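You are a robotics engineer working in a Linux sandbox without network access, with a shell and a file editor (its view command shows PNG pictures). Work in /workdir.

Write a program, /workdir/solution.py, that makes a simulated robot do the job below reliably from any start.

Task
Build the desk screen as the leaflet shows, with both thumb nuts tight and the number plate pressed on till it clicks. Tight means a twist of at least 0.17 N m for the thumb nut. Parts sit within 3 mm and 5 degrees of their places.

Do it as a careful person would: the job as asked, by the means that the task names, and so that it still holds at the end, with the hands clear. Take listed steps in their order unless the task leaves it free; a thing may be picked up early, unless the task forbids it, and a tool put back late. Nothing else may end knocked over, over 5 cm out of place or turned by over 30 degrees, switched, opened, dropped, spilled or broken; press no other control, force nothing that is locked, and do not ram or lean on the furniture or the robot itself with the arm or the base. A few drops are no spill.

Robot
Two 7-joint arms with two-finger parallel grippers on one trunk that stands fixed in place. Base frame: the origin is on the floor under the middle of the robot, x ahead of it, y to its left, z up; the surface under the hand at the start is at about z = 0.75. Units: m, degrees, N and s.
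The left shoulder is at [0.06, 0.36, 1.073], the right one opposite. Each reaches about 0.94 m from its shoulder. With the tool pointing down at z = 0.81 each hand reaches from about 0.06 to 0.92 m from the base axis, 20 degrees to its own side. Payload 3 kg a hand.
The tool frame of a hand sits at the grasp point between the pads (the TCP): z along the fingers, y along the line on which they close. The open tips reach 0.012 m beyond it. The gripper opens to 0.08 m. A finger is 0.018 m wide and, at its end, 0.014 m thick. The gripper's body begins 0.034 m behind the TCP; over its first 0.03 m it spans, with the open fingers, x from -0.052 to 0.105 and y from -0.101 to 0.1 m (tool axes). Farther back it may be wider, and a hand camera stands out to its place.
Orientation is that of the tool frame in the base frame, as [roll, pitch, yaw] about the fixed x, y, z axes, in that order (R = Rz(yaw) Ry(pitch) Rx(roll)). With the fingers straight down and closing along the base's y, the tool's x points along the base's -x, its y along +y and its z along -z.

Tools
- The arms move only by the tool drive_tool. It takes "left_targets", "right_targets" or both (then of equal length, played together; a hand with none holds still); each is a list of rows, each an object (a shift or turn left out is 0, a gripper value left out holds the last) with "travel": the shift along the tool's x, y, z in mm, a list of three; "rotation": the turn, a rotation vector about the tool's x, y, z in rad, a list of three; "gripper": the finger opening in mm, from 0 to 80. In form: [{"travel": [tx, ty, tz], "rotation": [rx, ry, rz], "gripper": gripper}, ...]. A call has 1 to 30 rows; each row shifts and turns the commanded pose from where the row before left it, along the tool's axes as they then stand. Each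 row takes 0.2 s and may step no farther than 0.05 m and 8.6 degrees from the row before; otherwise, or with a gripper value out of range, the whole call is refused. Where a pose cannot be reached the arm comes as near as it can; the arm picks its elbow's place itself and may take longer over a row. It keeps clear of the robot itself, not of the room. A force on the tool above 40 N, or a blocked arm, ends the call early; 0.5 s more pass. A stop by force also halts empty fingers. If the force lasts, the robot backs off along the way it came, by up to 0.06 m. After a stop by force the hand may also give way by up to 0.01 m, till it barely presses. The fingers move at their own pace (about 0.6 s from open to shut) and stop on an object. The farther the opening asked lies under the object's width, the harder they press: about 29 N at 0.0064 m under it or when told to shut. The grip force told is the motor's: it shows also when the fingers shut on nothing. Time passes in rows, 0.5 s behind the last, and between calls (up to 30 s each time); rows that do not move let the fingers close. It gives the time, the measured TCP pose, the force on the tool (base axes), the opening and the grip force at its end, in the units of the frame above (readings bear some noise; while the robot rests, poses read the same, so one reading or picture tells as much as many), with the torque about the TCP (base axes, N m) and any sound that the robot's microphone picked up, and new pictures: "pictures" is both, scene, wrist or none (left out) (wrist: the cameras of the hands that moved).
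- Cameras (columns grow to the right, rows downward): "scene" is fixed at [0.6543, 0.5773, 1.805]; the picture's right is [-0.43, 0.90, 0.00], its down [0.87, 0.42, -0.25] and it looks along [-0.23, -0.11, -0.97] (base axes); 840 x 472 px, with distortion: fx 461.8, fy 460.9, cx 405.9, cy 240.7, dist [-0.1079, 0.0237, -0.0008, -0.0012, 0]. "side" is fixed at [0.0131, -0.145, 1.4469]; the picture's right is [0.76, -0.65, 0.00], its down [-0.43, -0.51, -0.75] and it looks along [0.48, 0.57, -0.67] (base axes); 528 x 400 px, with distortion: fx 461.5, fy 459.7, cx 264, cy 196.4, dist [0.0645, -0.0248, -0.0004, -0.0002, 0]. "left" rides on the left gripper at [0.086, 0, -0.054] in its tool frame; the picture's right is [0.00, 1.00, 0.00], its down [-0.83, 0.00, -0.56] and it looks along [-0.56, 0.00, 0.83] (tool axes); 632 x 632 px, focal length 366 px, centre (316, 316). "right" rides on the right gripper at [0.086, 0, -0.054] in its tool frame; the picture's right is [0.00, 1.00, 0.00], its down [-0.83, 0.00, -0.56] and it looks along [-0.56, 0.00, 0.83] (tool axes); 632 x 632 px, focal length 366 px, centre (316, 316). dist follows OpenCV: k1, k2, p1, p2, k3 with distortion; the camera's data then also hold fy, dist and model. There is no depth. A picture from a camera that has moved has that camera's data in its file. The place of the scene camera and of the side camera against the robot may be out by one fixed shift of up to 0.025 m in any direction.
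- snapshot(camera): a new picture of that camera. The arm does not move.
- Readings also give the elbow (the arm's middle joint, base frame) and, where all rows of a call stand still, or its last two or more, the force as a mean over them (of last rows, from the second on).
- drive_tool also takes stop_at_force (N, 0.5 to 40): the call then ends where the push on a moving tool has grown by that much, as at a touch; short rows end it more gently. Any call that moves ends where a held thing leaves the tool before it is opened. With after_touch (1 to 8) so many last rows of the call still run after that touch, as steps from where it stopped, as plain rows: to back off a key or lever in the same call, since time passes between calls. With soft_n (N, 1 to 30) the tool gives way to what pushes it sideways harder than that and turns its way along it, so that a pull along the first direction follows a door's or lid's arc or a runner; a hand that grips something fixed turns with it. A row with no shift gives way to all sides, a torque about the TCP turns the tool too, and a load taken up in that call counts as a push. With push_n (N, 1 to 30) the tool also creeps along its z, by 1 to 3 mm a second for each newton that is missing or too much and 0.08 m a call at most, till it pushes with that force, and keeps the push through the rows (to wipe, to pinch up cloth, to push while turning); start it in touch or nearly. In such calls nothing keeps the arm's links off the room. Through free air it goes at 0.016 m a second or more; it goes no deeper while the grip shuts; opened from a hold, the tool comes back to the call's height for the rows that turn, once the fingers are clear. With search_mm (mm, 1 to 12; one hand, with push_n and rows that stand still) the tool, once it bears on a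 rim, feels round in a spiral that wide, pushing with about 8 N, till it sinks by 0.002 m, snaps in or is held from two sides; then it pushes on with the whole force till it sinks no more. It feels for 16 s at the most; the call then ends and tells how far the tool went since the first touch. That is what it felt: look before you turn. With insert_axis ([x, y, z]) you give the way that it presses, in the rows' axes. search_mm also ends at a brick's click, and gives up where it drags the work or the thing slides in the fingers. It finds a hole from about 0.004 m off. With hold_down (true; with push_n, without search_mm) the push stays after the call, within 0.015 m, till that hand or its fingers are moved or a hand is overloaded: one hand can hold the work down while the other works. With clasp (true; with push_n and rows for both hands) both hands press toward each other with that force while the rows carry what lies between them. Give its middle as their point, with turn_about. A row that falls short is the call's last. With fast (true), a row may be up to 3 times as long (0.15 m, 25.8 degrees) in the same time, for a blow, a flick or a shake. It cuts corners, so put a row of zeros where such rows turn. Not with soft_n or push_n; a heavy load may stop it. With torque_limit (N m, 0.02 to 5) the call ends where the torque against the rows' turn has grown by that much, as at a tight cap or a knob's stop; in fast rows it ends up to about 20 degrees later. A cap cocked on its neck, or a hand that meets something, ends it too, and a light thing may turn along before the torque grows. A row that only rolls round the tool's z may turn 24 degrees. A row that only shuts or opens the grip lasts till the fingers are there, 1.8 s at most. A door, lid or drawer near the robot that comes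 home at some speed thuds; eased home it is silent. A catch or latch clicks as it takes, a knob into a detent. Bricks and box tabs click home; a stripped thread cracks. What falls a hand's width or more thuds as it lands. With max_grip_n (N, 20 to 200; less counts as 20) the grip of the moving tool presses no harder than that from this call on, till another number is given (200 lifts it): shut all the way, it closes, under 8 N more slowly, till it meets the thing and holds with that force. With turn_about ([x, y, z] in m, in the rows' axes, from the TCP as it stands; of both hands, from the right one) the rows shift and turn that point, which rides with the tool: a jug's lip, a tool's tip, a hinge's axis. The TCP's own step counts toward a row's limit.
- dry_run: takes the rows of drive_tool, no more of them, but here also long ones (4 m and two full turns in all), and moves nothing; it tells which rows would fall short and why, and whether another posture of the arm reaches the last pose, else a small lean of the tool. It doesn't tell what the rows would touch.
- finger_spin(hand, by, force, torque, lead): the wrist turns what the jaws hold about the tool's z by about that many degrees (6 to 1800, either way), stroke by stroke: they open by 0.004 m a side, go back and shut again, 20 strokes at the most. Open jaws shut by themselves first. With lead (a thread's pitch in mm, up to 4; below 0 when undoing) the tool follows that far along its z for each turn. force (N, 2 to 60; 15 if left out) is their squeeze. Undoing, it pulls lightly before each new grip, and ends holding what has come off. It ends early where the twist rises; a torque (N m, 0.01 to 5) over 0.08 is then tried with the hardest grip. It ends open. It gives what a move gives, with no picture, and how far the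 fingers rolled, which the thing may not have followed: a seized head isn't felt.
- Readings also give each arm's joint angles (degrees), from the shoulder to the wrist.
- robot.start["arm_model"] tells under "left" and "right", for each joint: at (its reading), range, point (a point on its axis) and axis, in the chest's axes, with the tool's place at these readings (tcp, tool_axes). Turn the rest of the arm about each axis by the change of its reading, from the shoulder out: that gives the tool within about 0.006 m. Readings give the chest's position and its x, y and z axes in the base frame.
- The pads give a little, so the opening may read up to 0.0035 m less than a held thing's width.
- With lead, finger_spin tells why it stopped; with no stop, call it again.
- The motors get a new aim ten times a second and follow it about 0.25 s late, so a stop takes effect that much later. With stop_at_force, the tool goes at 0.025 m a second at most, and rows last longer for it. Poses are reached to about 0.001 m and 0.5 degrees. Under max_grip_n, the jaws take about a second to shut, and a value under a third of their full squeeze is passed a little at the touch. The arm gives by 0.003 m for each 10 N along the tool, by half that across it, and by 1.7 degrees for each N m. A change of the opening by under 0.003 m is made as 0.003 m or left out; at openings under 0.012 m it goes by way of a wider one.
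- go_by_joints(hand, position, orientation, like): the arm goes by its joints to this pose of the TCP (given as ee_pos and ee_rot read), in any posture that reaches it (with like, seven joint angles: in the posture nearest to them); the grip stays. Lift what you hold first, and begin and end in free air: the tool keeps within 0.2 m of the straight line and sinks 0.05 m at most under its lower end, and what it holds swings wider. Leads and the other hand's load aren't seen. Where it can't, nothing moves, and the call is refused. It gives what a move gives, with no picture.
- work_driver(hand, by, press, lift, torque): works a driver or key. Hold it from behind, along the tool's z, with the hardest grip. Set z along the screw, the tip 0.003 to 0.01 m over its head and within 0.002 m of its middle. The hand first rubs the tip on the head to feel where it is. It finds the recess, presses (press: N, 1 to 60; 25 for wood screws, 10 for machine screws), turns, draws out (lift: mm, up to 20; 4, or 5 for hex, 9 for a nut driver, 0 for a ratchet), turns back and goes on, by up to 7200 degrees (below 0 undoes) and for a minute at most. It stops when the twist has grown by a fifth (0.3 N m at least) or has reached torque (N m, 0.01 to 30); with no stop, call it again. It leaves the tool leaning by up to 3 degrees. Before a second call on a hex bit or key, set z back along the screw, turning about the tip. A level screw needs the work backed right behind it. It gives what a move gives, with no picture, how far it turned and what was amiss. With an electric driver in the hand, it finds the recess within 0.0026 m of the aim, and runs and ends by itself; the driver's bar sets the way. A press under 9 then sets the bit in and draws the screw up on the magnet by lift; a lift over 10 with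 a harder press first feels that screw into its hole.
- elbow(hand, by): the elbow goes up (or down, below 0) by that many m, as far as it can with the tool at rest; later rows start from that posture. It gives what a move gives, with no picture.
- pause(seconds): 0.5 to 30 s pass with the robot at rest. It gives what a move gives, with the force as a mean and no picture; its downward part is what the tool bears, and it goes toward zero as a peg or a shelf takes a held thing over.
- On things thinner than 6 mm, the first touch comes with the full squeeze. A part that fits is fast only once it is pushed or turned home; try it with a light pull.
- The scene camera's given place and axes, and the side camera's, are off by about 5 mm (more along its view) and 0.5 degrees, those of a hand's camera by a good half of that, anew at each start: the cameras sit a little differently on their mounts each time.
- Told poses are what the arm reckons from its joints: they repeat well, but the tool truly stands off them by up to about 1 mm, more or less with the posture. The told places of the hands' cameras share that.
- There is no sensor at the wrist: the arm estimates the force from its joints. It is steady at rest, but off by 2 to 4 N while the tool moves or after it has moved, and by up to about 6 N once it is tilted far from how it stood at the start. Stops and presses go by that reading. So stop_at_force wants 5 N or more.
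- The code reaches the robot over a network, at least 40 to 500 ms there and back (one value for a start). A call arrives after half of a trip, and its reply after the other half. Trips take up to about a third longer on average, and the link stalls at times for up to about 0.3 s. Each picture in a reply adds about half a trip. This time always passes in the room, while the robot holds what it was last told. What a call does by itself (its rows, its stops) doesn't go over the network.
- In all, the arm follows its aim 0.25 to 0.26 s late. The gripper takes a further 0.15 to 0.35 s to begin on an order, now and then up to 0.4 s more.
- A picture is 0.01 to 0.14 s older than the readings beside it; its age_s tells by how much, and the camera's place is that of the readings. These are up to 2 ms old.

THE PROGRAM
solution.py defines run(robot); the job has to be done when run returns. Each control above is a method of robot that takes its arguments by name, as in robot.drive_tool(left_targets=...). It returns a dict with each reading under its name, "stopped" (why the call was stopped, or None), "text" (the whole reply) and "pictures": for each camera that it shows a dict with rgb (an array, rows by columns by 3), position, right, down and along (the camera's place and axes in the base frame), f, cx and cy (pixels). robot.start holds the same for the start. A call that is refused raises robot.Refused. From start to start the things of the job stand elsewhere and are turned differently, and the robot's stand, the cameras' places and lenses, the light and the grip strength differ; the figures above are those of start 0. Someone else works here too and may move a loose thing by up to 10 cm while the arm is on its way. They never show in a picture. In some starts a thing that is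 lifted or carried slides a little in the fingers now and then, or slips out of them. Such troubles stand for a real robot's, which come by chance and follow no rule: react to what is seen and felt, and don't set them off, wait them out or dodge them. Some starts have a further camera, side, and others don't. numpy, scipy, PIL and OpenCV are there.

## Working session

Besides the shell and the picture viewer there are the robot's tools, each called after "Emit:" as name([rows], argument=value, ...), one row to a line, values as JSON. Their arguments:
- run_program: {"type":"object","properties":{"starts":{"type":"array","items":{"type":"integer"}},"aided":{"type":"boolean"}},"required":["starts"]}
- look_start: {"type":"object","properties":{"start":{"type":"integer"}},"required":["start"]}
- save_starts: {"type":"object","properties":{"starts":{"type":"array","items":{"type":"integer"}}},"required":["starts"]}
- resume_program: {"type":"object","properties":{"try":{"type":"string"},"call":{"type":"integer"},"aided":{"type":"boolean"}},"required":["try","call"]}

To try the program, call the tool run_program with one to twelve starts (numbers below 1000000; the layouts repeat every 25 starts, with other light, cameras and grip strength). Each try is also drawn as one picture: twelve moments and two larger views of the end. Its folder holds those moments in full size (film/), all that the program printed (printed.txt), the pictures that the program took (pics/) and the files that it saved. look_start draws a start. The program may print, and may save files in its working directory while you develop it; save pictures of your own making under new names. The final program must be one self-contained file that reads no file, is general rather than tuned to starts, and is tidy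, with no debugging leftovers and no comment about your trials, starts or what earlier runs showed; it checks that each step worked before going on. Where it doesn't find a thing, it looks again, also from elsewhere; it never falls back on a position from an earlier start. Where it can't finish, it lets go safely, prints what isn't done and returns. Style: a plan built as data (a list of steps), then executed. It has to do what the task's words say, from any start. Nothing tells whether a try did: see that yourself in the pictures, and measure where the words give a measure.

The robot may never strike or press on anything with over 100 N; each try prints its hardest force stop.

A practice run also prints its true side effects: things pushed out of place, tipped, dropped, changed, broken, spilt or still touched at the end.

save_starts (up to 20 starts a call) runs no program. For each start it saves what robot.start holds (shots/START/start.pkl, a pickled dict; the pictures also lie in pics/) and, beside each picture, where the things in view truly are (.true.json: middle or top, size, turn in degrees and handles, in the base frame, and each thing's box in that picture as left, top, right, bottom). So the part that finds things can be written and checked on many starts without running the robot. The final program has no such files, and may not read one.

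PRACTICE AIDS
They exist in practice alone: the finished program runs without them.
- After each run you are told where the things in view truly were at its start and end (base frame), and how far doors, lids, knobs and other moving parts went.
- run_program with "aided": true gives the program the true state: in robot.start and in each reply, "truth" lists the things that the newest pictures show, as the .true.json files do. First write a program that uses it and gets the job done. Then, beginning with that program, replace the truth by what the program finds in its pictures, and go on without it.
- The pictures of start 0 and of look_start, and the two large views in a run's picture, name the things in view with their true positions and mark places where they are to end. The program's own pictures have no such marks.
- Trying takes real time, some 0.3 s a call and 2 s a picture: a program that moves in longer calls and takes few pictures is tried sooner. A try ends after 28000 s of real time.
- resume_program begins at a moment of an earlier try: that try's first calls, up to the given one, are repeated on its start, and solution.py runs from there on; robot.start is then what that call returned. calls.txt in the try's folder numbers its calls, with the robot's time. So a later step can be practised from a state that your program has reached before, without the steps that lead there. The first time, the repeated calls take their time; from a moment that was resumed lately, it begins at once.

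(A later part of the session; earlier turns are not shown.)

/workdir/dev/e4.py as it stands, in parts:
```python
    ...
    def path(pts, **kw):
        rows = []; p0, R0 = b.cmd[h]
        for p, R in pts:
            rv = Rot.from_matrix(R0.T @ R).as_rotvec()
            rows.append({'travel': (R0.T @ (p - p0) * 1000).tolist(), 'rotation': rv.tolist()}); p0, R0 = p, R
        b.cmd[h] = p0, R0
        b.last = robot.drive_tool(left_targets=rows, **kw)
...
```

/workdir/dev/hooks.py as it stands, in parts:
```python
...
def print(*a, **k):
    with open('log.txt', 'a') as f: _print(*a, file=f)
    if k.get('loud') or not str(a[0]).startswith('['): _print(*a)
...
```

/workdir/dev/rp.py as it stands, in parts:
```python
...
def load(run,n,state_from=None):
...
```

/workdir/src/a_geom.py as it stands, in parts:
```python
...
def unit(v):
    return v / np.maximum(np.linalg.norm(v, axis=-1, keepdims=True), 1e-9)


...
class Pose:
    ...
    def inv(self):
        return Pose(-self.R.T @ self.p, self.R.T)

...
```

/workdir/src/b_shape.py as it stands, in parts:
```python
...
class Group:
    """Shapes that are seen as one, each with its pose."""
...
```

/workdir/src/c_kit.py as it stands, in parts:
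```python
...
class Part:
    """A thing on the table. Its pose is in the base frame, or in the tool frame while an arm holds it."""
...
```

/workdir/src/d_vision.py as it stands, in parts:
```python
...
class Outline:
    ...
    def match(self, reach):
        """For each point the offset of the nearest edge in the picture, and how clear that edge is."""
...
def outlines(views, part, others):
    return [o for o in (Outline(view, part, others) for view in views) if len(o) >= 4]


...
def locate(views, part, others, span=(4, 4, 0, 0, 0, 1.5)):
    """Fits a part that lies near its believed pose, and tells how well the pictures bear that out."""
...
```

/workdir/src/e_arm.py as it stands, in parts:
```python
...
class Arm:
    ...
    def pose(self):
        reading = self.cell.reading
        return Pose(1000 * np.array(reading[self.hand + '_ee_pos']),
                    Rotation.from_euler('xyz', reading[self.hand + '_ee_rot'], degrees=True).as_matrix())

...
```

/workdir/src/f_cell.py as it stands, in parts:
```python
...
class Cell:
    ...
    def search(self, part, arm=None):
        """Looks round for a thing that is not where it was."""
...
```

View /workdir/runs/016_start0/film.png

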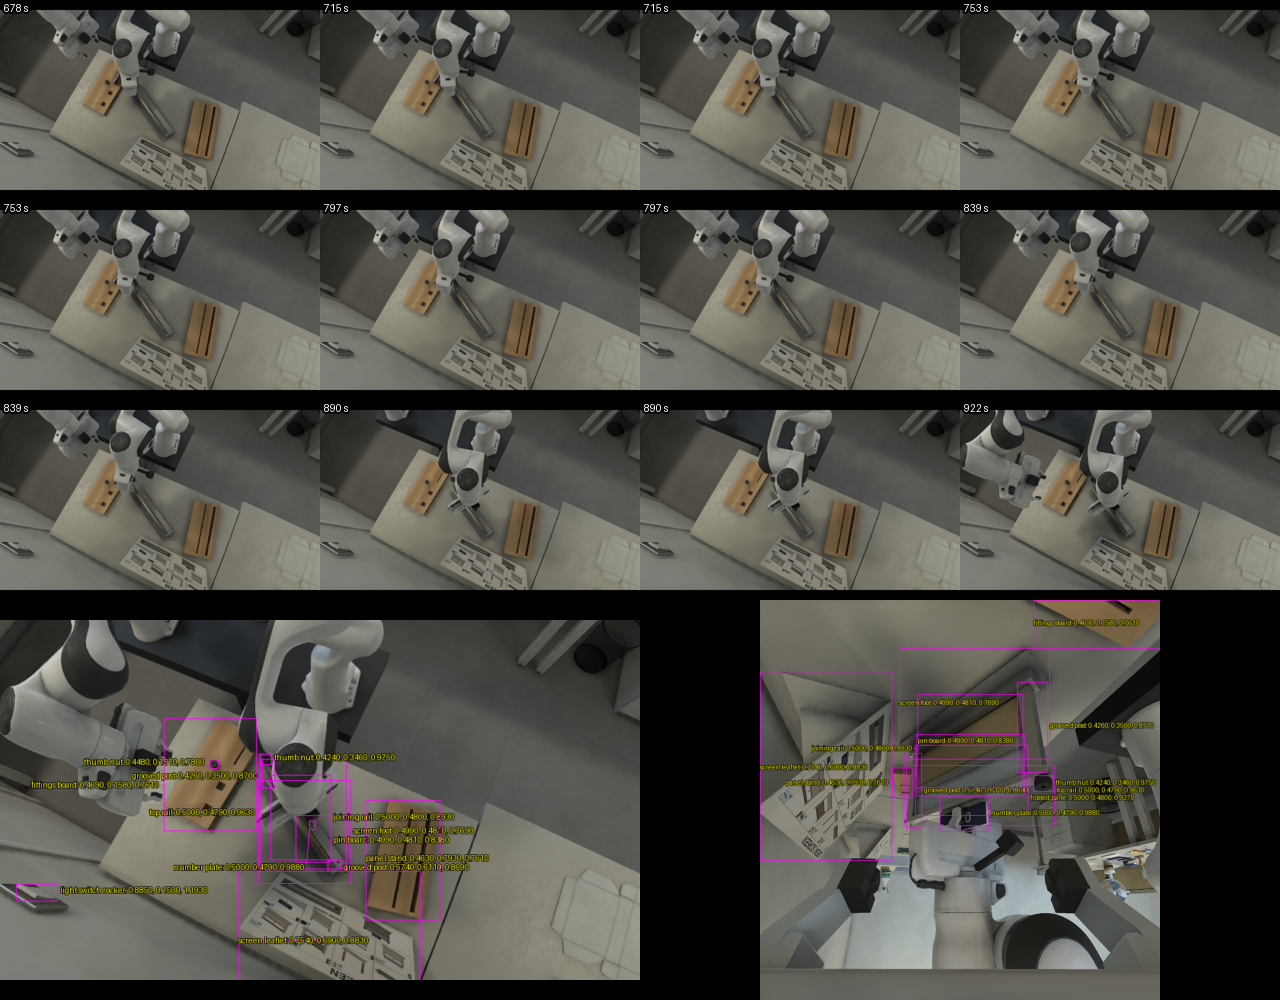

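```bash
cd /workdir; cat dev/crop.py dev/mos.py; ls runs/016_start0/pics runs/003_start0 runs/003_start0/pics runs/004_start0/pics | head -80; ls shots; cat shots/0/pics/000_scene.true.json | head -c 1500
```

```text
import sys,cv2,numpy as np
# crop.py out cols size scale file:cx:cy ...  (centre in the 180-degree-turned picture)
out,cols,size,sc=sys.argv[1],int(sys.argv[2]),int(sys.argv[3]),float(sys.argv[4])
ims=[]
for a in sys.argv[5:]:
    p=a.split(':'); im=cv2.imread(p[0])[::-1,::-1]
    cx,cy=(int(p[1]),int(p[2])) if len(p)>1 else (316,316)
    im=cv2.copyMakeBorder(im,size,size,size,size,0)
    c=im[cy+size-size//2:cy+size+size//2,cx+size-size//2:cx+size+size//2].astype(np.float32)
    c=np.clip(c*230/max(1,np.percentile(c,99.7)),0,255).astype(np.uint8)
    c=cv2.resize(c,None,fx=sc,fy=sc,interpolation=cv2.INTER_CUBIC)
    cv2.putText(c,p[0].split('/')[-1][:-4],(4,16),0,0.5,(0,255,255),1); ims.append(c)
while len(ims)%cols: ims.append(ims[0]*0)
cv2.imwrite(out,np.vstack([np.hstack(ims[i:i+cols]) for i in range(0,len(ims),cols)]))
import sys,cv2,numpy as np
# usage: mos.py out cols files...   (wrist pictures are turned by 180 degrees with -r)
a=sys.argv[1:]; rot='-r' in a; a=[x for x in a if x!='-r']
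sc=1.0
for x in list(a):
    if x.startswith('-s'): sc=float(x[2:]); a.remove(x)
out,cols,fs=a[0],int(a[1]),a[2:]
ims=[cv2.imread(f) for f in fs]
if rot: ims=[i[::-1,::-1].copy() for i in ims]
if sc!=1: ims=[cv2.resize(i,None,fx=sc,fy=sc,interpolation=cv2.INTER_AREA if sc<1 else cv2.INTER_CUBIC) for i in ims]
H=max(i.shape[0] for i in ims);W=max(i.shape[1] for i in ims)
rows=-(-len(ims)//cols)
M=np.zeros((rows*H,cols*W,3),np.uint8)
for k,(i,f) in enumerate(zip(ims,fs)):
    cv2.putText(i,f.split('/')[-1][:-4],(4,16),0,0.5,(0,255,255),1)
    M[k//cols*H:k//cols*H+i.shape[0],k%cols*W:k%cols*W+i.shape[1]]=i
cv2.imwrite(out,M)
runs/003_start0:
calls.txt
film
film.png
fit0.pkl
fit0.png
fit1.pkl
fit1.png
foot0.pkl
foot0.png
foot1.pkl
foot1.png
foot2.pkl
foot2.png
leaf0.pkl
leaf0.png
leaf1.pkl
leaf1.png
leaf2.pkl
leaf2.png
leaf3.pkl
leaf3.png
leaf4.pkl
leaf4.png
pics
post0.pkl
post0.png
post1.pkl
post1.png
printed.txt
scene1.pkl
scene1.png
solution.py
stand0.pkl
stand0.png
stand1.pkl
stand1.png
stand2.pkl
stand2.png

runs/003_start0/pics:
000_left.json
000_left.png
000_right.json
000_right.png
000_scene.json
000_scene.png
000_side.json
000_side.png
003_left.json
003_left.png
006_left.json
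006_left.png
008_left.json
008_left.png
010_left.json
010_left.png
012_left.json
012_left.png
016_left.json
016_left.png
018_left.json
018_left.png
021_left.json
021_left.png
024_left.json
024_left.png
027_left.json
027_left.png
029_left.json
029_left.png
034_left.json
034_left.png
036_left.json
036_left.png
039_left.json
039_left.png
042_left.json
042_left.png
043_scene.json
0
1
10
11
12
13
14
2
3
4
5
6
7
8
9
{"time_s": 0.0, "things": [{"name": "screen foot", "centre": [0.499, 0.481, 0.769], "size": [0.36, 0.09, 0.038], "yaw": 60.0, "tilt": 0, "foot_top_z": [0.75, 0.788], "box": [339, 198, 460, 345]}, {"name": "grooved post", "centre": [0.501, 0.201, 0.862], "size": [0.022, 0.022, 0.215], "yaw": -93.0, "tilt": 0, "foot_top_z": [0.754, 0.969], "box": [260, 185, 296, 225]}, {"name": "grooved post", "centre": [0.581, 0.198, 0.862], "size": [0.022, 0.022, 0.215], "yaw": -3.0, "tilt": 0, "foot_top_z": [0.754, 0.969], "box": [239, 218, 279, 254]}, {"name": "pin board", "centre": [0.453, 0.842, 0.804], "size": [0.291, 0.012, 0.1], "yaw": 11.0, "tilt": 0, "foot_top_z": [0.754, 0.854], "box": [538, 246, 577, 385]}, {"name": "joining rail", "centre": [0.473, 0.739, 0.782], "size": [0.291, 0.013, 0.02], "yaw": 11.0, "tilt": 0, "foot_top_z": [0.772, 0.792], "box": [492, 243, 524, 371]}, {"name": "frosted pane", "centre": [0.464, 0.788, 0.787], "size": [0.291, 0.006, 0.059], "yaw": 11.0, "tilt": 0, "foot_top_z": [0.758, 0.817], "box": [515, 244, 547, 377]}, {"name": "top rail", "centre": [0.466, 0.103, 0.777], "size": [0.334, 0.022, 0.01], "yaw": -3.0, "tilt": 0, "foot_top_z": [0.772, 0.782], "box": [218, 128, 302, 251]}, {"name": "thumb nut", "centre": [0.448, 0.151, 0.779], "size": [0.025, 0.024, 0.015], "yaw": -93.0, "tilt": 0, "foot_top_z": [0.772, 0.787], "box": [275, 183, 286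, 194]}, {"name": "thumb nut", "centre": [0.538, 0.146, 0.78], "size": [0.025, 0.024, 0.015], "yaw": -93.0, "tilt"
```

```bash
cd /workdir; python3 - <<'EOF'
import cv2,numpy as np
ims=[cv2.imread(f'runs/003_start0/leaf{i}.png')[::-1,::-1] for i in (1,2)]
ims+=[cv2.imread(f'runs/016_start0/v00{i}.png')[::-1,::-1] for i in (2,3)]
ims=[np.clip(i.astype(np.float32)*235/np.percentile(i,99),0,255).astype(np.uint8) for i in ims]
cv2.imwrite('dev/m.png',np.vstack([np.hstack(ims[:2]),np.hstack(ims[2:])]))
EOF
```

```text
(no output)
```

View /workdir/dev/m.png

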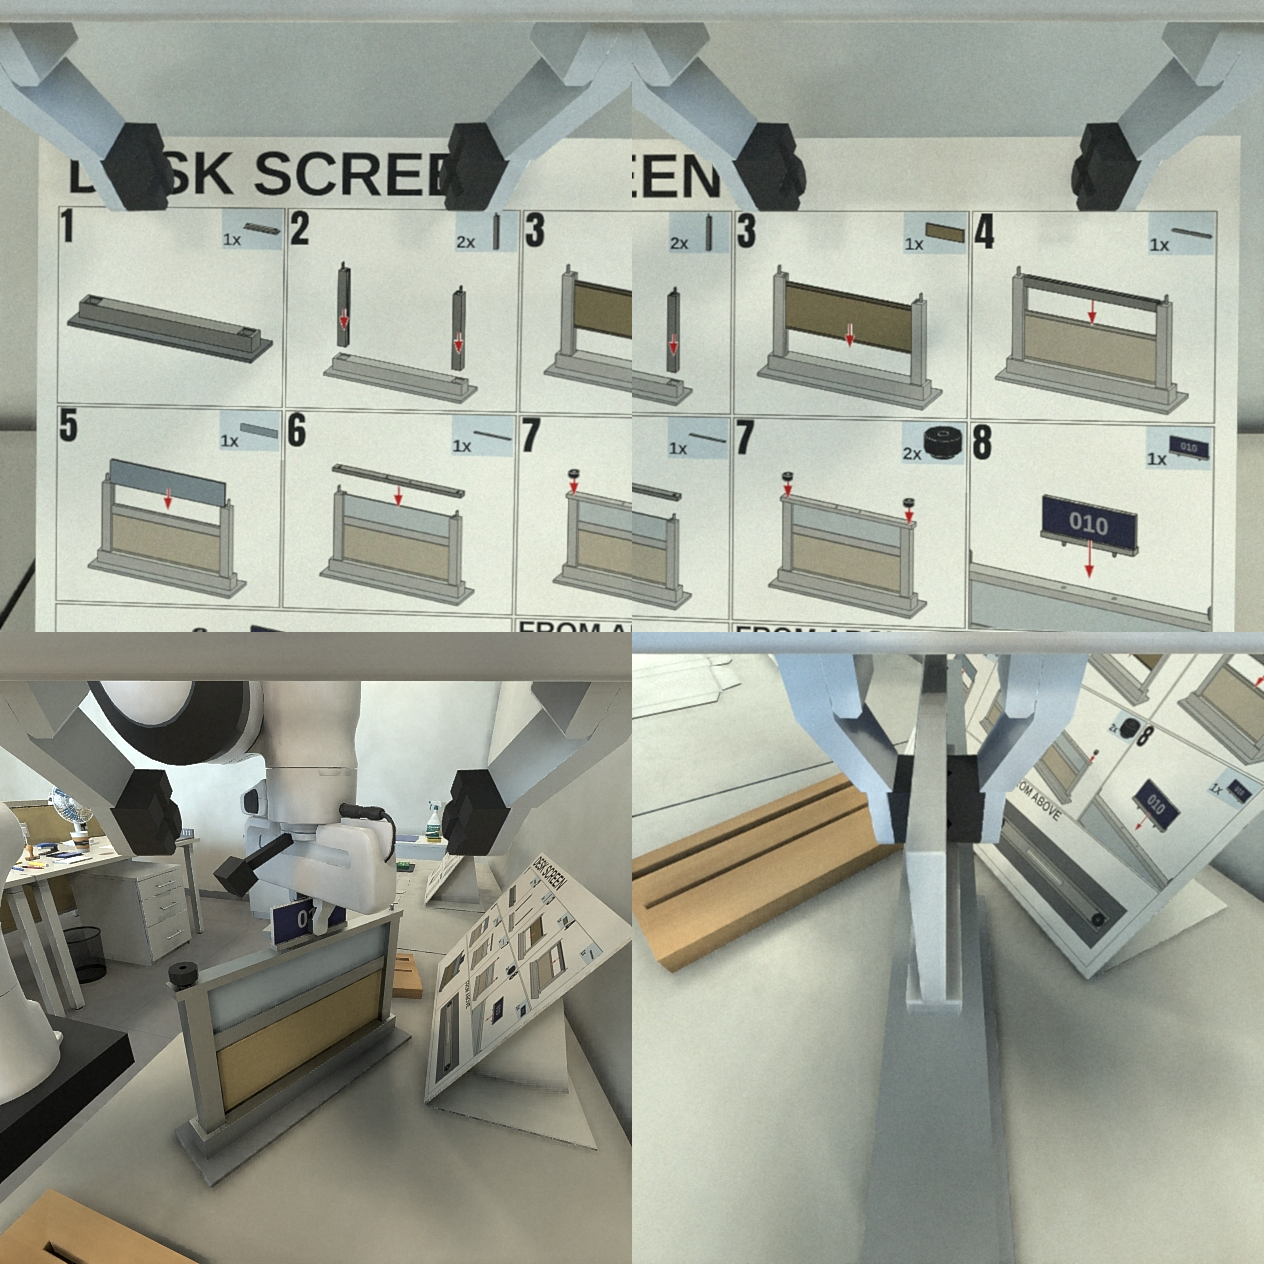

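```bash
cd /workdir; ls runs/014_start0/*.png; python3 - <<'EOF'
import cv2,numpy as np,glob
fs=['runs/003_start0/fit0.png','runs/003_start0/fit1.png','runs/003_start0/leaf3.png','runs/003_start0/leaf4.png']
ims=[cv2.imread(f)[::-1,::-1] for f in fs]
ims=[np.clip(i.astype(np.float32)*235/np.percentile(i,99),0,255).astype(np.uint8) for i in ims]
cv2.imwrite('dev/m.png',np.vstack([np.hstack(ims[:2]),np.hstack(ims[2:])]))
EOF
```

```text
runs/014_start0/film.png
runs/014_start0/v001.png
runs/014_start0/v003.png
runs/014_start0/v004.png
runs/014_start0/v005.png
runs/014_start0/v006.png
runs/014_start0/v007.png
runs/014_start0/v008.png
```

View /workdir/dev/m.png

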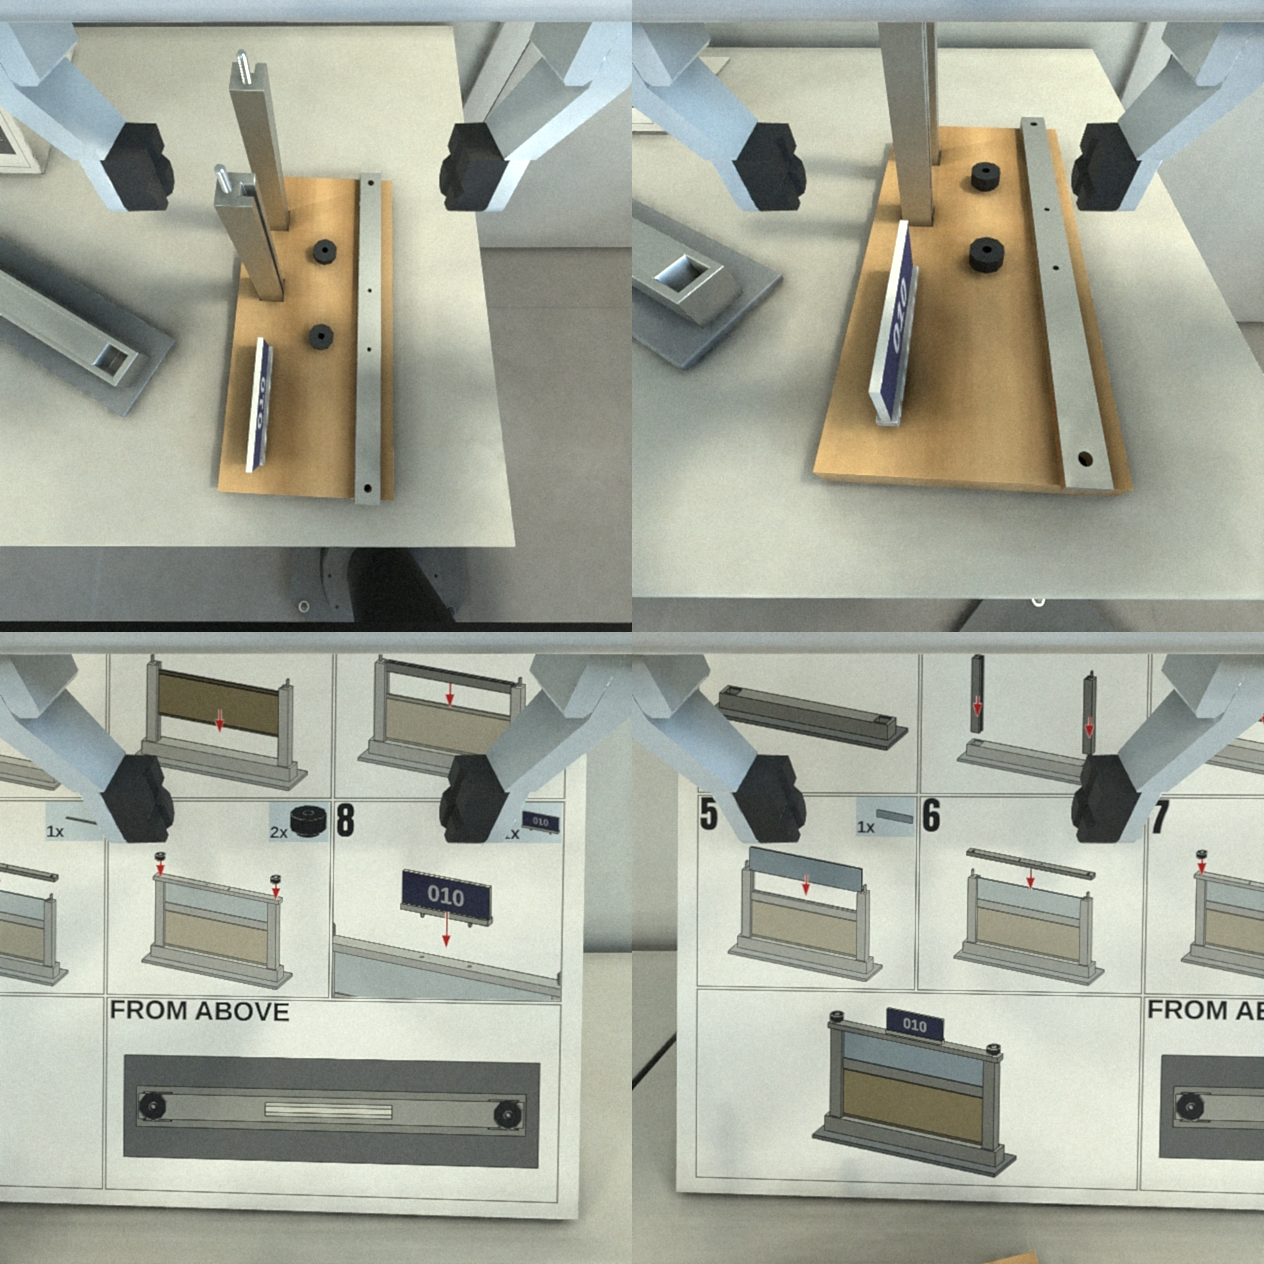

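```bash
cd /workdir; python3 dev/mos.py dev/m.png 3 -r -s0.6 runs/014_start0/v004.png runs/011_start0/v004.png runs/011_start0/v005.png runs/011_start0/v006.png runs/011_start0/v007.png runs/011_start0/v008.png
```

```text
(no output)
```

View /workdir/dev/m.png

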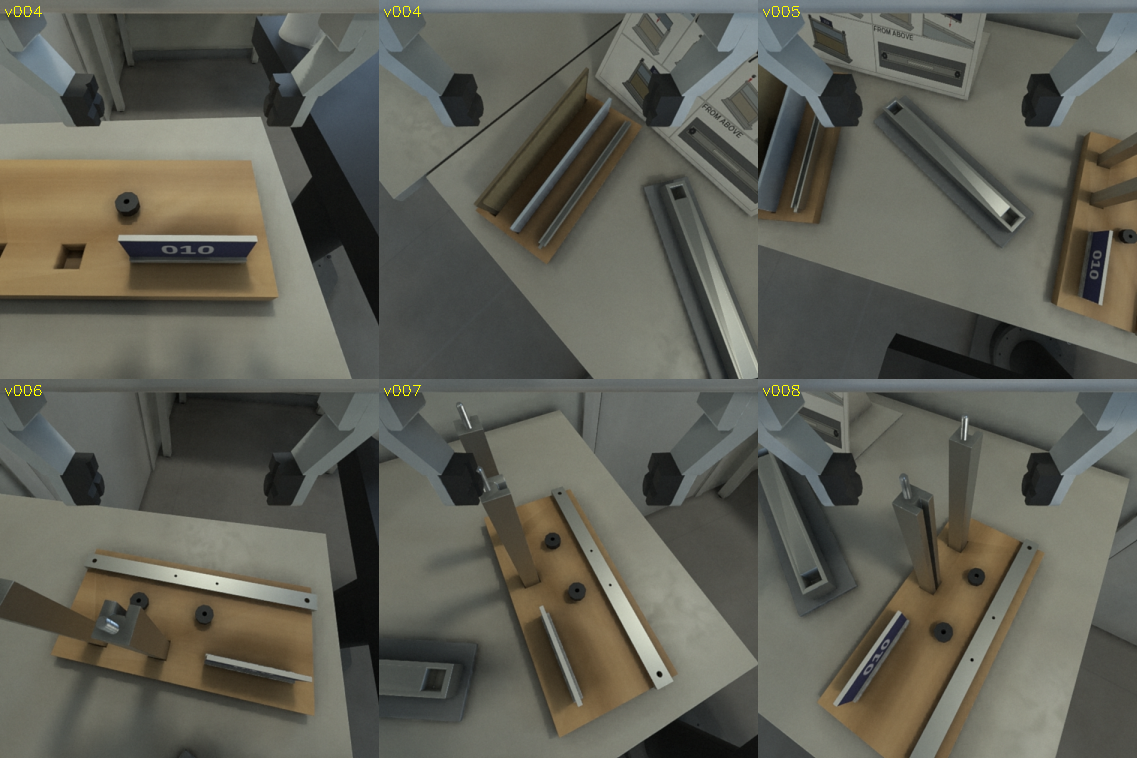

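```bash
cd /workdir; python3 - <<'EOF'
import re,glob,collections,json,numpy as np
D=collections.defaultdict(list)
for d in glob.glob('runs/01[1-4]_*'):
    f=d+'/log.txt'
    import os
    if not os.path.exists(f): f=d+'/printed.txt'
    for l in open(f):
        m=re.search(r'locate (.*?) (HELD)? \[(.*?)\] q([\d.]+)',l)
        if m: D[(m[1],m[2])].append(float(m[4]))
for k,v in sorted(D.items(),key=str): print(k,len(v),np.round(np.percentile(v,[0,10,50,100]),2))
for s in range(15):
    T=json.load(open(f'shots/{s}/pics/000_scene.true.json'))['things']
    g=lambda n:[(o['yaw']) for o in T if o['name']==n]
    print(s,g('grooved post'),g('top rail'),g('fittings board'))
EOF
```

```text
('foot', None) 169 [0.29 0.56 0.79 0.93]
('frosted pane', 'HELD') 16 [0.59 0.68 0.83 0.95]
('frosted pane', None) 8 [0.   0.01 0.46 0.62]
('inner post', 'HELD') 24 [0.7  0.83 0.89 0.97]
('inner post', None) 33 [0.63 0.67 0.79 0.89]
('joining rail', 'HELD') 33 [0.35 0.39 0.67 0.95]
('joining rail', None) 9 [0.   0.53 0.75 0.9 ]
('number plate', 'HELD') 4 [0.86 0.86 0.88 0.9 ]
('number plate', None) 1 [0.88 0.88 0.88 0.88]
('outer post', 'HELD') 24 [0.81 0.82 0.93 0.97]
('outer post', None) 31 [0.62 0.66 0.8  0.9 ]
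('outer thumb nut', 'HELD') 6 [0.54 0.55 0.63 0.74]
('outer thumb nut', None) 1 [0.57 0.57 0.57 0.57]
('pin board', 'HELD') 37 [0.79 0.84 0.89 0.96]
('pin board', None) 13 [0.23 0.47 0.63 0.94]
('top rail', 'HELD') 24 [0.68 0.73 0.86 0.96]
('top rail', None) 9 [0.52 0.73 0.86 0.93]
0 [-93.0, -3.0] [-3.0] [-93.0]
1 [-95.0, -5.0] [-5.0] [-95.0]
2 [-100.0, -10.0] [-10.0] [-100.0]
3 [-98.0, -8.0] [-8.0] [-98.0]
4 [-111.0, -21.0] [-21.0] [-111.0]
5 [-83.0, 7.0] [7.0] [-83.0]
6 [-101.0, -11.0] [-11.0] [-101.0]
7 [-74.0, 16.0] [16.0] [-74.0]
8 [-110.0, -20.0] [-20.0] [-110.0]
9 [-140.0, -50.0] [-50.0] [-140.0]
10 [-91.0, -1.0] [-1.0] [-91.0]
11 [-110.0, -20.0] [-20.0] [-110.0]
12 [-80.0, 10.0] [10.0] [-80.0]
13 [-96.0, -6.0] [-6.0] [-96.0]
14 [-104.0, -14.0] [-14.0] [-104.0]
```

```bash
cd /workdir; for s in 0 2 5 6; do echo == $s; cat runs/011_start$s/printed.txt | grep -E "^orient|locate (frosted pane|pin board|joining rail|top rail)  \[|off seat" | awk '/^orient/{o=o" "substr($2,1,1)} !/^orient/{print substr($0,1,150)} END{print o}'; done;  grep -hE "locate foot" runs/011_start[0256]/printed.txt | sed -E 's/.*q([0-9.]+).*/\1/' | tr '\n' ' '; echo; grep -E "locate|orient" runs/014_start0/log.txt | cut -c1-170
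```

```text
== 0
post off seat [ 0.2   0.85  0.08  0.07  0.02 -0.06]
post off seat [-0.33 -0.53 -0.27 -0.09  0.03  0.36]
[ 161.5 #52] locate pin board  [25] q0.80 moved [ 1.29  0.96  0.62  0.53 -0.02 -0.2 ] [454.17 842.76 754.78] y11.15 t0.53
[ 221.9 #76] locate pin board  [32] q0.61 moved [-0.1  -0.67  1.9  -0.04 -0.94 -0.15] [499.39 478.81 788.14] y60.46 t0.21
panel off seat [-1.62 -1.19 -0.11  0.21  0.04 -0.03]
[ 248.2 #82] locate joining rail  [35] q0.80 moved [ 0.1   0.11 -0.19  0.   -0.   -0.08] [473.83 738.75 771.98] y11.27 t0.00
[ 298.3 #103] locate joining rail  [42] q0.00 moved [ 0.    0.35 -0.36  0.23 -0.1  -0.13] [499.45 480.83 882.23] y60.37 t0.00
panel off seat [ 0.21  0.01 -0.02 -0.    0.   -0.06]
[ 324.4 #109] locate frosted pane  [45] q0.51 moved [ 0.03  0.35 -0.17  0.39  0.02 -0.12] [463.87 787.99 757.99] y11.23 t0.39
[ 377.0 #131] locate frosted pane  [52] q0.40 moved [ 3.19  1.59 -1.47  0.05 -0.21 -0.15] [500.48 484.78 896.24] y60.30 t0.07
panel off seat [ 4.34  1.1  -0.01 -0.06  0.02 -0.13]
[ 404.8 #137] locate top rail  [55] q0.86 moved [-0.24 -0.17 -0.06  0.   -0.    0.01] [465.97 102.43 772.12] y-2.61 t0.00
[ 460.1 #162] locate top rail  [62] q0.90 moved [-0.54 -0.59  0.77  0.38  0.13  0.14] [499.76 480.01 957.34] y60.32 t0.00
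panel off seat [-0.7  -0.73 -0.9  -0.    0.   -0.1 ]
 T T T T T T T T T T T T T T T T
== 2
post off seat [ 0.5   0.09 -0.17  0.04 -0.04 -0.16]
post off seat [ 0.67 -0.1  -0.02  0.05 -0.15 -0.73]
[ 170.0 #56] locate pin board  [25] q0.51 moved [-0.35  0.57  0.35  0.43  0.05  0.06] [503.37 800.29 754.57] y12.57 t0.42
[ 257.1 #94] locate pin board  [38] q0.76 moved [ 0.11 -0.66  0.63 -0.35  0.14  0.22] [513.81 468.4  787.47] y-18.63 t0.19
panel off seat [ 0.01  1.7  -0.72  0.15 -0.13  0.1 ]
[ 280.6 #99] locate joining rail  [41] q0.68 moved [-0.65  0.74 -0.53  0.01  0.01  0.28] [525.76 697.88 771.71] y12.78 t0.00
[ 334.9 #121] locate joining rail  [48] q0.66 moved [ 0.37  1.59 -1.15  0.56  0.25  0.43] [514.57 468.94 883.31] y-18.43 t0.00
panel off seat [ 0.62  2.41  1.12 -0.    0.    0.33]
[ 358.4 #126] locate frosted pane  [51] q0.62 moved [-0.26  0.72 -0.49  0.32  0.05  0.22] [515.33 746.76 757.75] y12.73 t0.31
[ 409.3 #146] locate frosted pane  [58] q0.00 moved [-0.01  5.55 -2.57 -0.06  0.43  0.83] [511.65 473.41 896.29] y-18.36 t0.02
panel off seat [-3.64  5.84  0.1  -0.02 -0.    0.32]
[ 435.1 #152] locate top rail  [61] q0.88 moved [-0.01 -0.46  0.13 -0.   -0.   -0.05] [523.45  53.26 771.94] y-9.97 t0.00
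[ 488.8 #175] locate top rail  [68] q0.81 moved [-0.46  0.33 -0.15  0.1  -0.29 -0.44] [514.14 467.41 958.39] y-18.85 t0.01
panel off seat [ 0.41  0.93  0.2   0.    0.01 -0.17]
 T T T T T T T T T T T T T T T T T T T T
== 5
post off seat [-0.86 -0.02  0.73 -0.05  0.22 -0.01]
post off seat [ 0.87 -0.09  0.2   0.02 -0.21  0.09]
[ 149.7 #49] locate pin board  [25] q0.63 moved [-1.06  0.8   0.54  0.45  0.07  0.05] [485.44 653.83 754.57] y-21.66 t0.46
[ 202.8 #69] locate pin board  [32] q0.94 moved [0.08 0.06 0.53 0.37 0.01 0.14] [563.8  327.05 787.2 ] y-5.10 t0.15
panel off seat [ 0.67  0.68 -0.96  0.12  0.09  0.42]
[ 226.0 #74] locate joining rail  [35] q0.75 moved [-1.12 -0.09 -1.07 -0.    0.02 -0.02] [446.2  555.47 770.96] y-21.74 t0.00
[ 279.8 #97] locate joining rail  [42] q0.70 moved [ 0.41  1.81 -0.62  0.53  0.17  0.26] [563.46 327.39 883.2 ] y-5.43 t0.00
panel off seat [ 0.34  1.51  1.04 -0.   -0.    0.06]
[ 302.8 #102] locate frosted pane  [45] q0.59 moved [-0.57  0.04 -0.23  0.3   0.05 -0.  ] [465.26 601.84 757.8 ] y-21.72 t0.30
[ 356.2 #125] locate frosted pane  [52] q0.29 moved [-0.04  3.45 -0.99 -0.06 -0.05  0.97] [564.21 329.07 896.19] y-4.58 t0.03
panel off seat [ 1.01  3.35  0.02 -0.03  0.01  0.89]
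[ 380.5 #131] locate top rail  [55] q0.78 moved [-0.16 -0.07 -0.05 -0.    0.    0.08] [462.61  44.76 771.68] y6.67 t0.00
[ 428.6 #152] locate top rail  [62] q0.82 moved [ 0.33 -0.27  0.17 -0.06  0.14  0.23] [562.41 325.76 958.27] y-5.39 t0.01
panel off seat [-0.63 -0.29  0.11 -0.   -0.01 -0.01]
 T T T T T T T T T T T T T T T T
== 6
post off seat [ 0.62 -0.57  0.7  -0.22 -0.21  0.32]
post off seat [ 1.31 -0.36  0.45 -0.12 -0.22 -0.  ]
[ 166.1 #54] locate pin board  [25] q0.54 moved [-0.31  0.78  0.31  0.63  0.08 -0.  ] [445.4  730.88 754.72] y-0.84 t0.64
[ 226.9 #78] locate pin board  [32] q0.90 moved [ 0.1  -0.3   0.46  0.39  0.07  0.17] [554.13 378.04 787.62] y11.86 t0.26
panel off seat [ 0.61  0.5  -0.96  0.26  0.    0.13]
[ 250.8 #83] locate joining rail  [35] q0.79 moved [-0.96 -0.04 -0.37 -0.    0.02  0.01] [443.2  625.08 772.03] y-0.82 t0.00
[ 302.5 #105] locate joining rail  [42] q0.88 moved [-0.21  0.95 -1.16 -0.19 -0.24 -0.36] [553.58 377.67 883.5 ] y11.53 t0.00
panel off seat [-0.08  0.6   0.92  0.   -0.   -0.2 ]
[ 326.0 #110] locate frosted pane  [45] q0.55 moved [-0.1   0.58 -0.38  0.47  0.05  0.02] [444.81 675.68 758.03] y-0.82 t0.48
[ 378.3 #132] locate frosted pane  [52] q0.01 moved [ 3.97  3.36 -2.95  0.06 -0.83 -0.03] [556.37 380.32 896.74] y11.30 t0.01
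panel off seat [ 3.12  3.45  0.16 -0.01  0.   -0.08]
[ 403.4 #138] locate top rail  [55] q0.89 moved [ 0.7  -0.33  0.09 -0.   -0.01 -0.02] [480.65  87.26 772.03] y-11.42 t0.01
[ 451.6 #159] locate top rail  [62] q0.93 moved [-0.17 -1.07  0.26 -0.13  0.07  0.2 ] [554.36 375.8  959.06] y11.58 t0.00
panel off seat [ 0.34 -0.65  0.48  0.   -0.    0.31]
 T T T T T T T T T T T T T T T T
0.74 0.40 0.45 0.30 0.68 0.79 0.67 0.85 0.87 0.87 0.87 0.85 0.88 0.84 0.83 0.90 0.90 0.87 0.88 0.86 0.88 0.88 0.85 0.90 0.90 0.90 0.90 0.91 0.93 0.42 0.46 0.42 0.80 0.80 0.78 0.85 0.75 0.73 0.73 0.74 0.74 0.75 0.74 0.62 0.73 0.72 0.73 0.72 0.72 0.73 0.73 0.72 0.73 0.75 0.74 0.68 0.72 0.73 0.73 0.74 0.89 0.54 0.42 0.29 0.79 0.74 0.80 0.86 0.79 0.80 0.80 0.67 0.71 0.71 0.68 0.71 0.65 0.67 0.70 0.71 0.72 0.67 0.68 0.70 0.71 0.74 0.73 0.74 0.78 0.51 0.38 0.35 0.67 0.79 0.67 0.88 0.86 0.85 0.85 0.78 0.82 0.79 0.79 0.79 0.75 0.79 0.76 0.77 0.77 0.77 0.77 0.77 0.79 0.78 0.77 0.76 
[ 855.6 #99] locate top rail  [3] q0.52 moved [ 0.22  0.29  0.31  0.   -0.    0.03] [499.62 480.34 957.66] y60.35 t0.00
[ 865.1 #101] locate number plate  [4] q0.88 moved [ 0.08 -0.52 -0.57 -0.48 -0.03  0.01] [385.94 206.07 772.19] y-2.60 t0.11
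[ 883.1 #108] locate number plate HELD [5] q0.89 moved [ 0.45  0.08 -1.47 -0.22  0.74  0.09] [ 0.07 -0.01 21.98] y179.91 t179.23
[ 889.6 #109] locate number plate HELD [6] q0.90 moved [ 0.05 -0.01 -0.06 -0.08 -0.07 -0.02] [-0.   -0.05 22.04] y179.93 t179.27
[ 900.2 #112] locate foot  [7] q0.88 moved [ 0.3   2.95 -0.53  0.21 -0.02 -0.02] [497.11 482.21 749.72] y60.55 t0.21
orient True [ 1.82 -1.3   0.54]
[ 900.2 #112] locate number plate HELD [7] q0.87 moved [-0.5   0.    1.14  0.   -0.28  0.  ] [ 0.38 -0.04 20.89] y179.93 t179.52
[ 906.8 #116] locate foot  [8] q0.90 moved [ 0.19  2.91 -0.38  0.25 -0.03  0.02] [497.1  482.09 749.87] y60.58 t0.25
orient True [ 1.71 -1.09  0.39]
[ 906.8 #116] locate number plate HELD [8] q0.86 moved [ 0.03  0.    0.    0.    0.09 -0.  ] [ 0.38 -0.04 20.89] y179.93 t179.44
```

```bash
cd /workdir; cat > dev/t2.py <<'EOF'
exec(open('dev/rp.py').read())
import re,collections
def sup3(views,part,others):
    found, wanted = np.zeros(3), np.zeros(3)
    for o in outlines(views, part, others):
        offset, clear = o.match(2.5)
        share = unit(o.by_part[:, :3]) ** 2
        found += (np.minimum(2 * clear, 1) * np.exp(-(offset / 1.1) ** 4)) @ share
        wanted += share.sum(0)
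    return found/(wanted+1), wanted
D=collections.defaultdict(list)
for d in ['runs/011_start%d'%s for s in (0,2,5,6)]:
    for l in open(d+'/printed.txt'):
        m=re.search(r'locate (.*?) HELD \[(\d+)\] q',l)
        if not m: continue
        n=int(m[2])
        try: v,parts=load(d,n); v2,parts2=load(d,n,n+1)
        except FileNotFoundError: continue
        p=parts[m[1]]; known=[q for q in parts.values() if q.pose is not None]
        own=v.arm is p.holder
        if not own:
            f=parts['foot']; mem=[f]+[q for q in known if q.fitted]
            scr=Part('foot',Group([(q.shape,f.pose.inv@q.pose) for q in mem]),pose=f.pose,lean=0.2)
            locate([v],scr,[q for q in known if q not in mem],(5,5,3,0,0,.7)); v.shift=f.pose@scr.pose.inv
        locate([v],p,known,(4,0,4,0,2,0))
        s,w=sup3([v],p,known)
        D[(m[1].split()[-1] if 'post' in m[1] else m[1],own)].append(np.r_[s,w])
for k,v in D.items():
    v=np.array(v); print(k,len(v),'min',v[:,:3].min(0),'med',np.median(v[:,:3],0),'wanted',np.median(v[:,3:],0), v[:,3:].min(0))
EOF
time python3 dev/t2.py
```

```text
('post', True) 32 min [0.44 0.7  0.75] med [0.82 0.89 0.86] wanted [ 10.43 109.33  13.03] [ 4.54 98.51 12.25]
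('pin board', False) 20 min [0.   0.49 0.71] med [0.88 0.84 0.84] wanted [ 61.42  33.81 132.1 ] [ 0.   16.78 19.49]
('joining rail', False) 16 min [0.   0.71 0.69] med [0.82 0.8  0.81] wanted [ 22.96  25.5  105.36] [ 0.   16.83 32.88]
('frosted pane', False) 16 min [0.36 0.58 0.63] med [0.92 0.83 0.76] wanted [39.05 18.01 78.52] [ 0.56  8.45 20.78]
('top rail', True) 8 min [0.54 0.69 0.58] med [0.6  0.77 0.72] wanted [ 9.07 42.35 17.17] [ 8.66 41.76 16.66]
('top rail', False) 16 min [0.79 0.76 0.79] med [0.94 0.9  0.93] wanted [ 21.14  22.79 100.33] [14.02 18.29 43.81]
real	0m23.072s
user	0m39.483s
sys	0m0.462s
```

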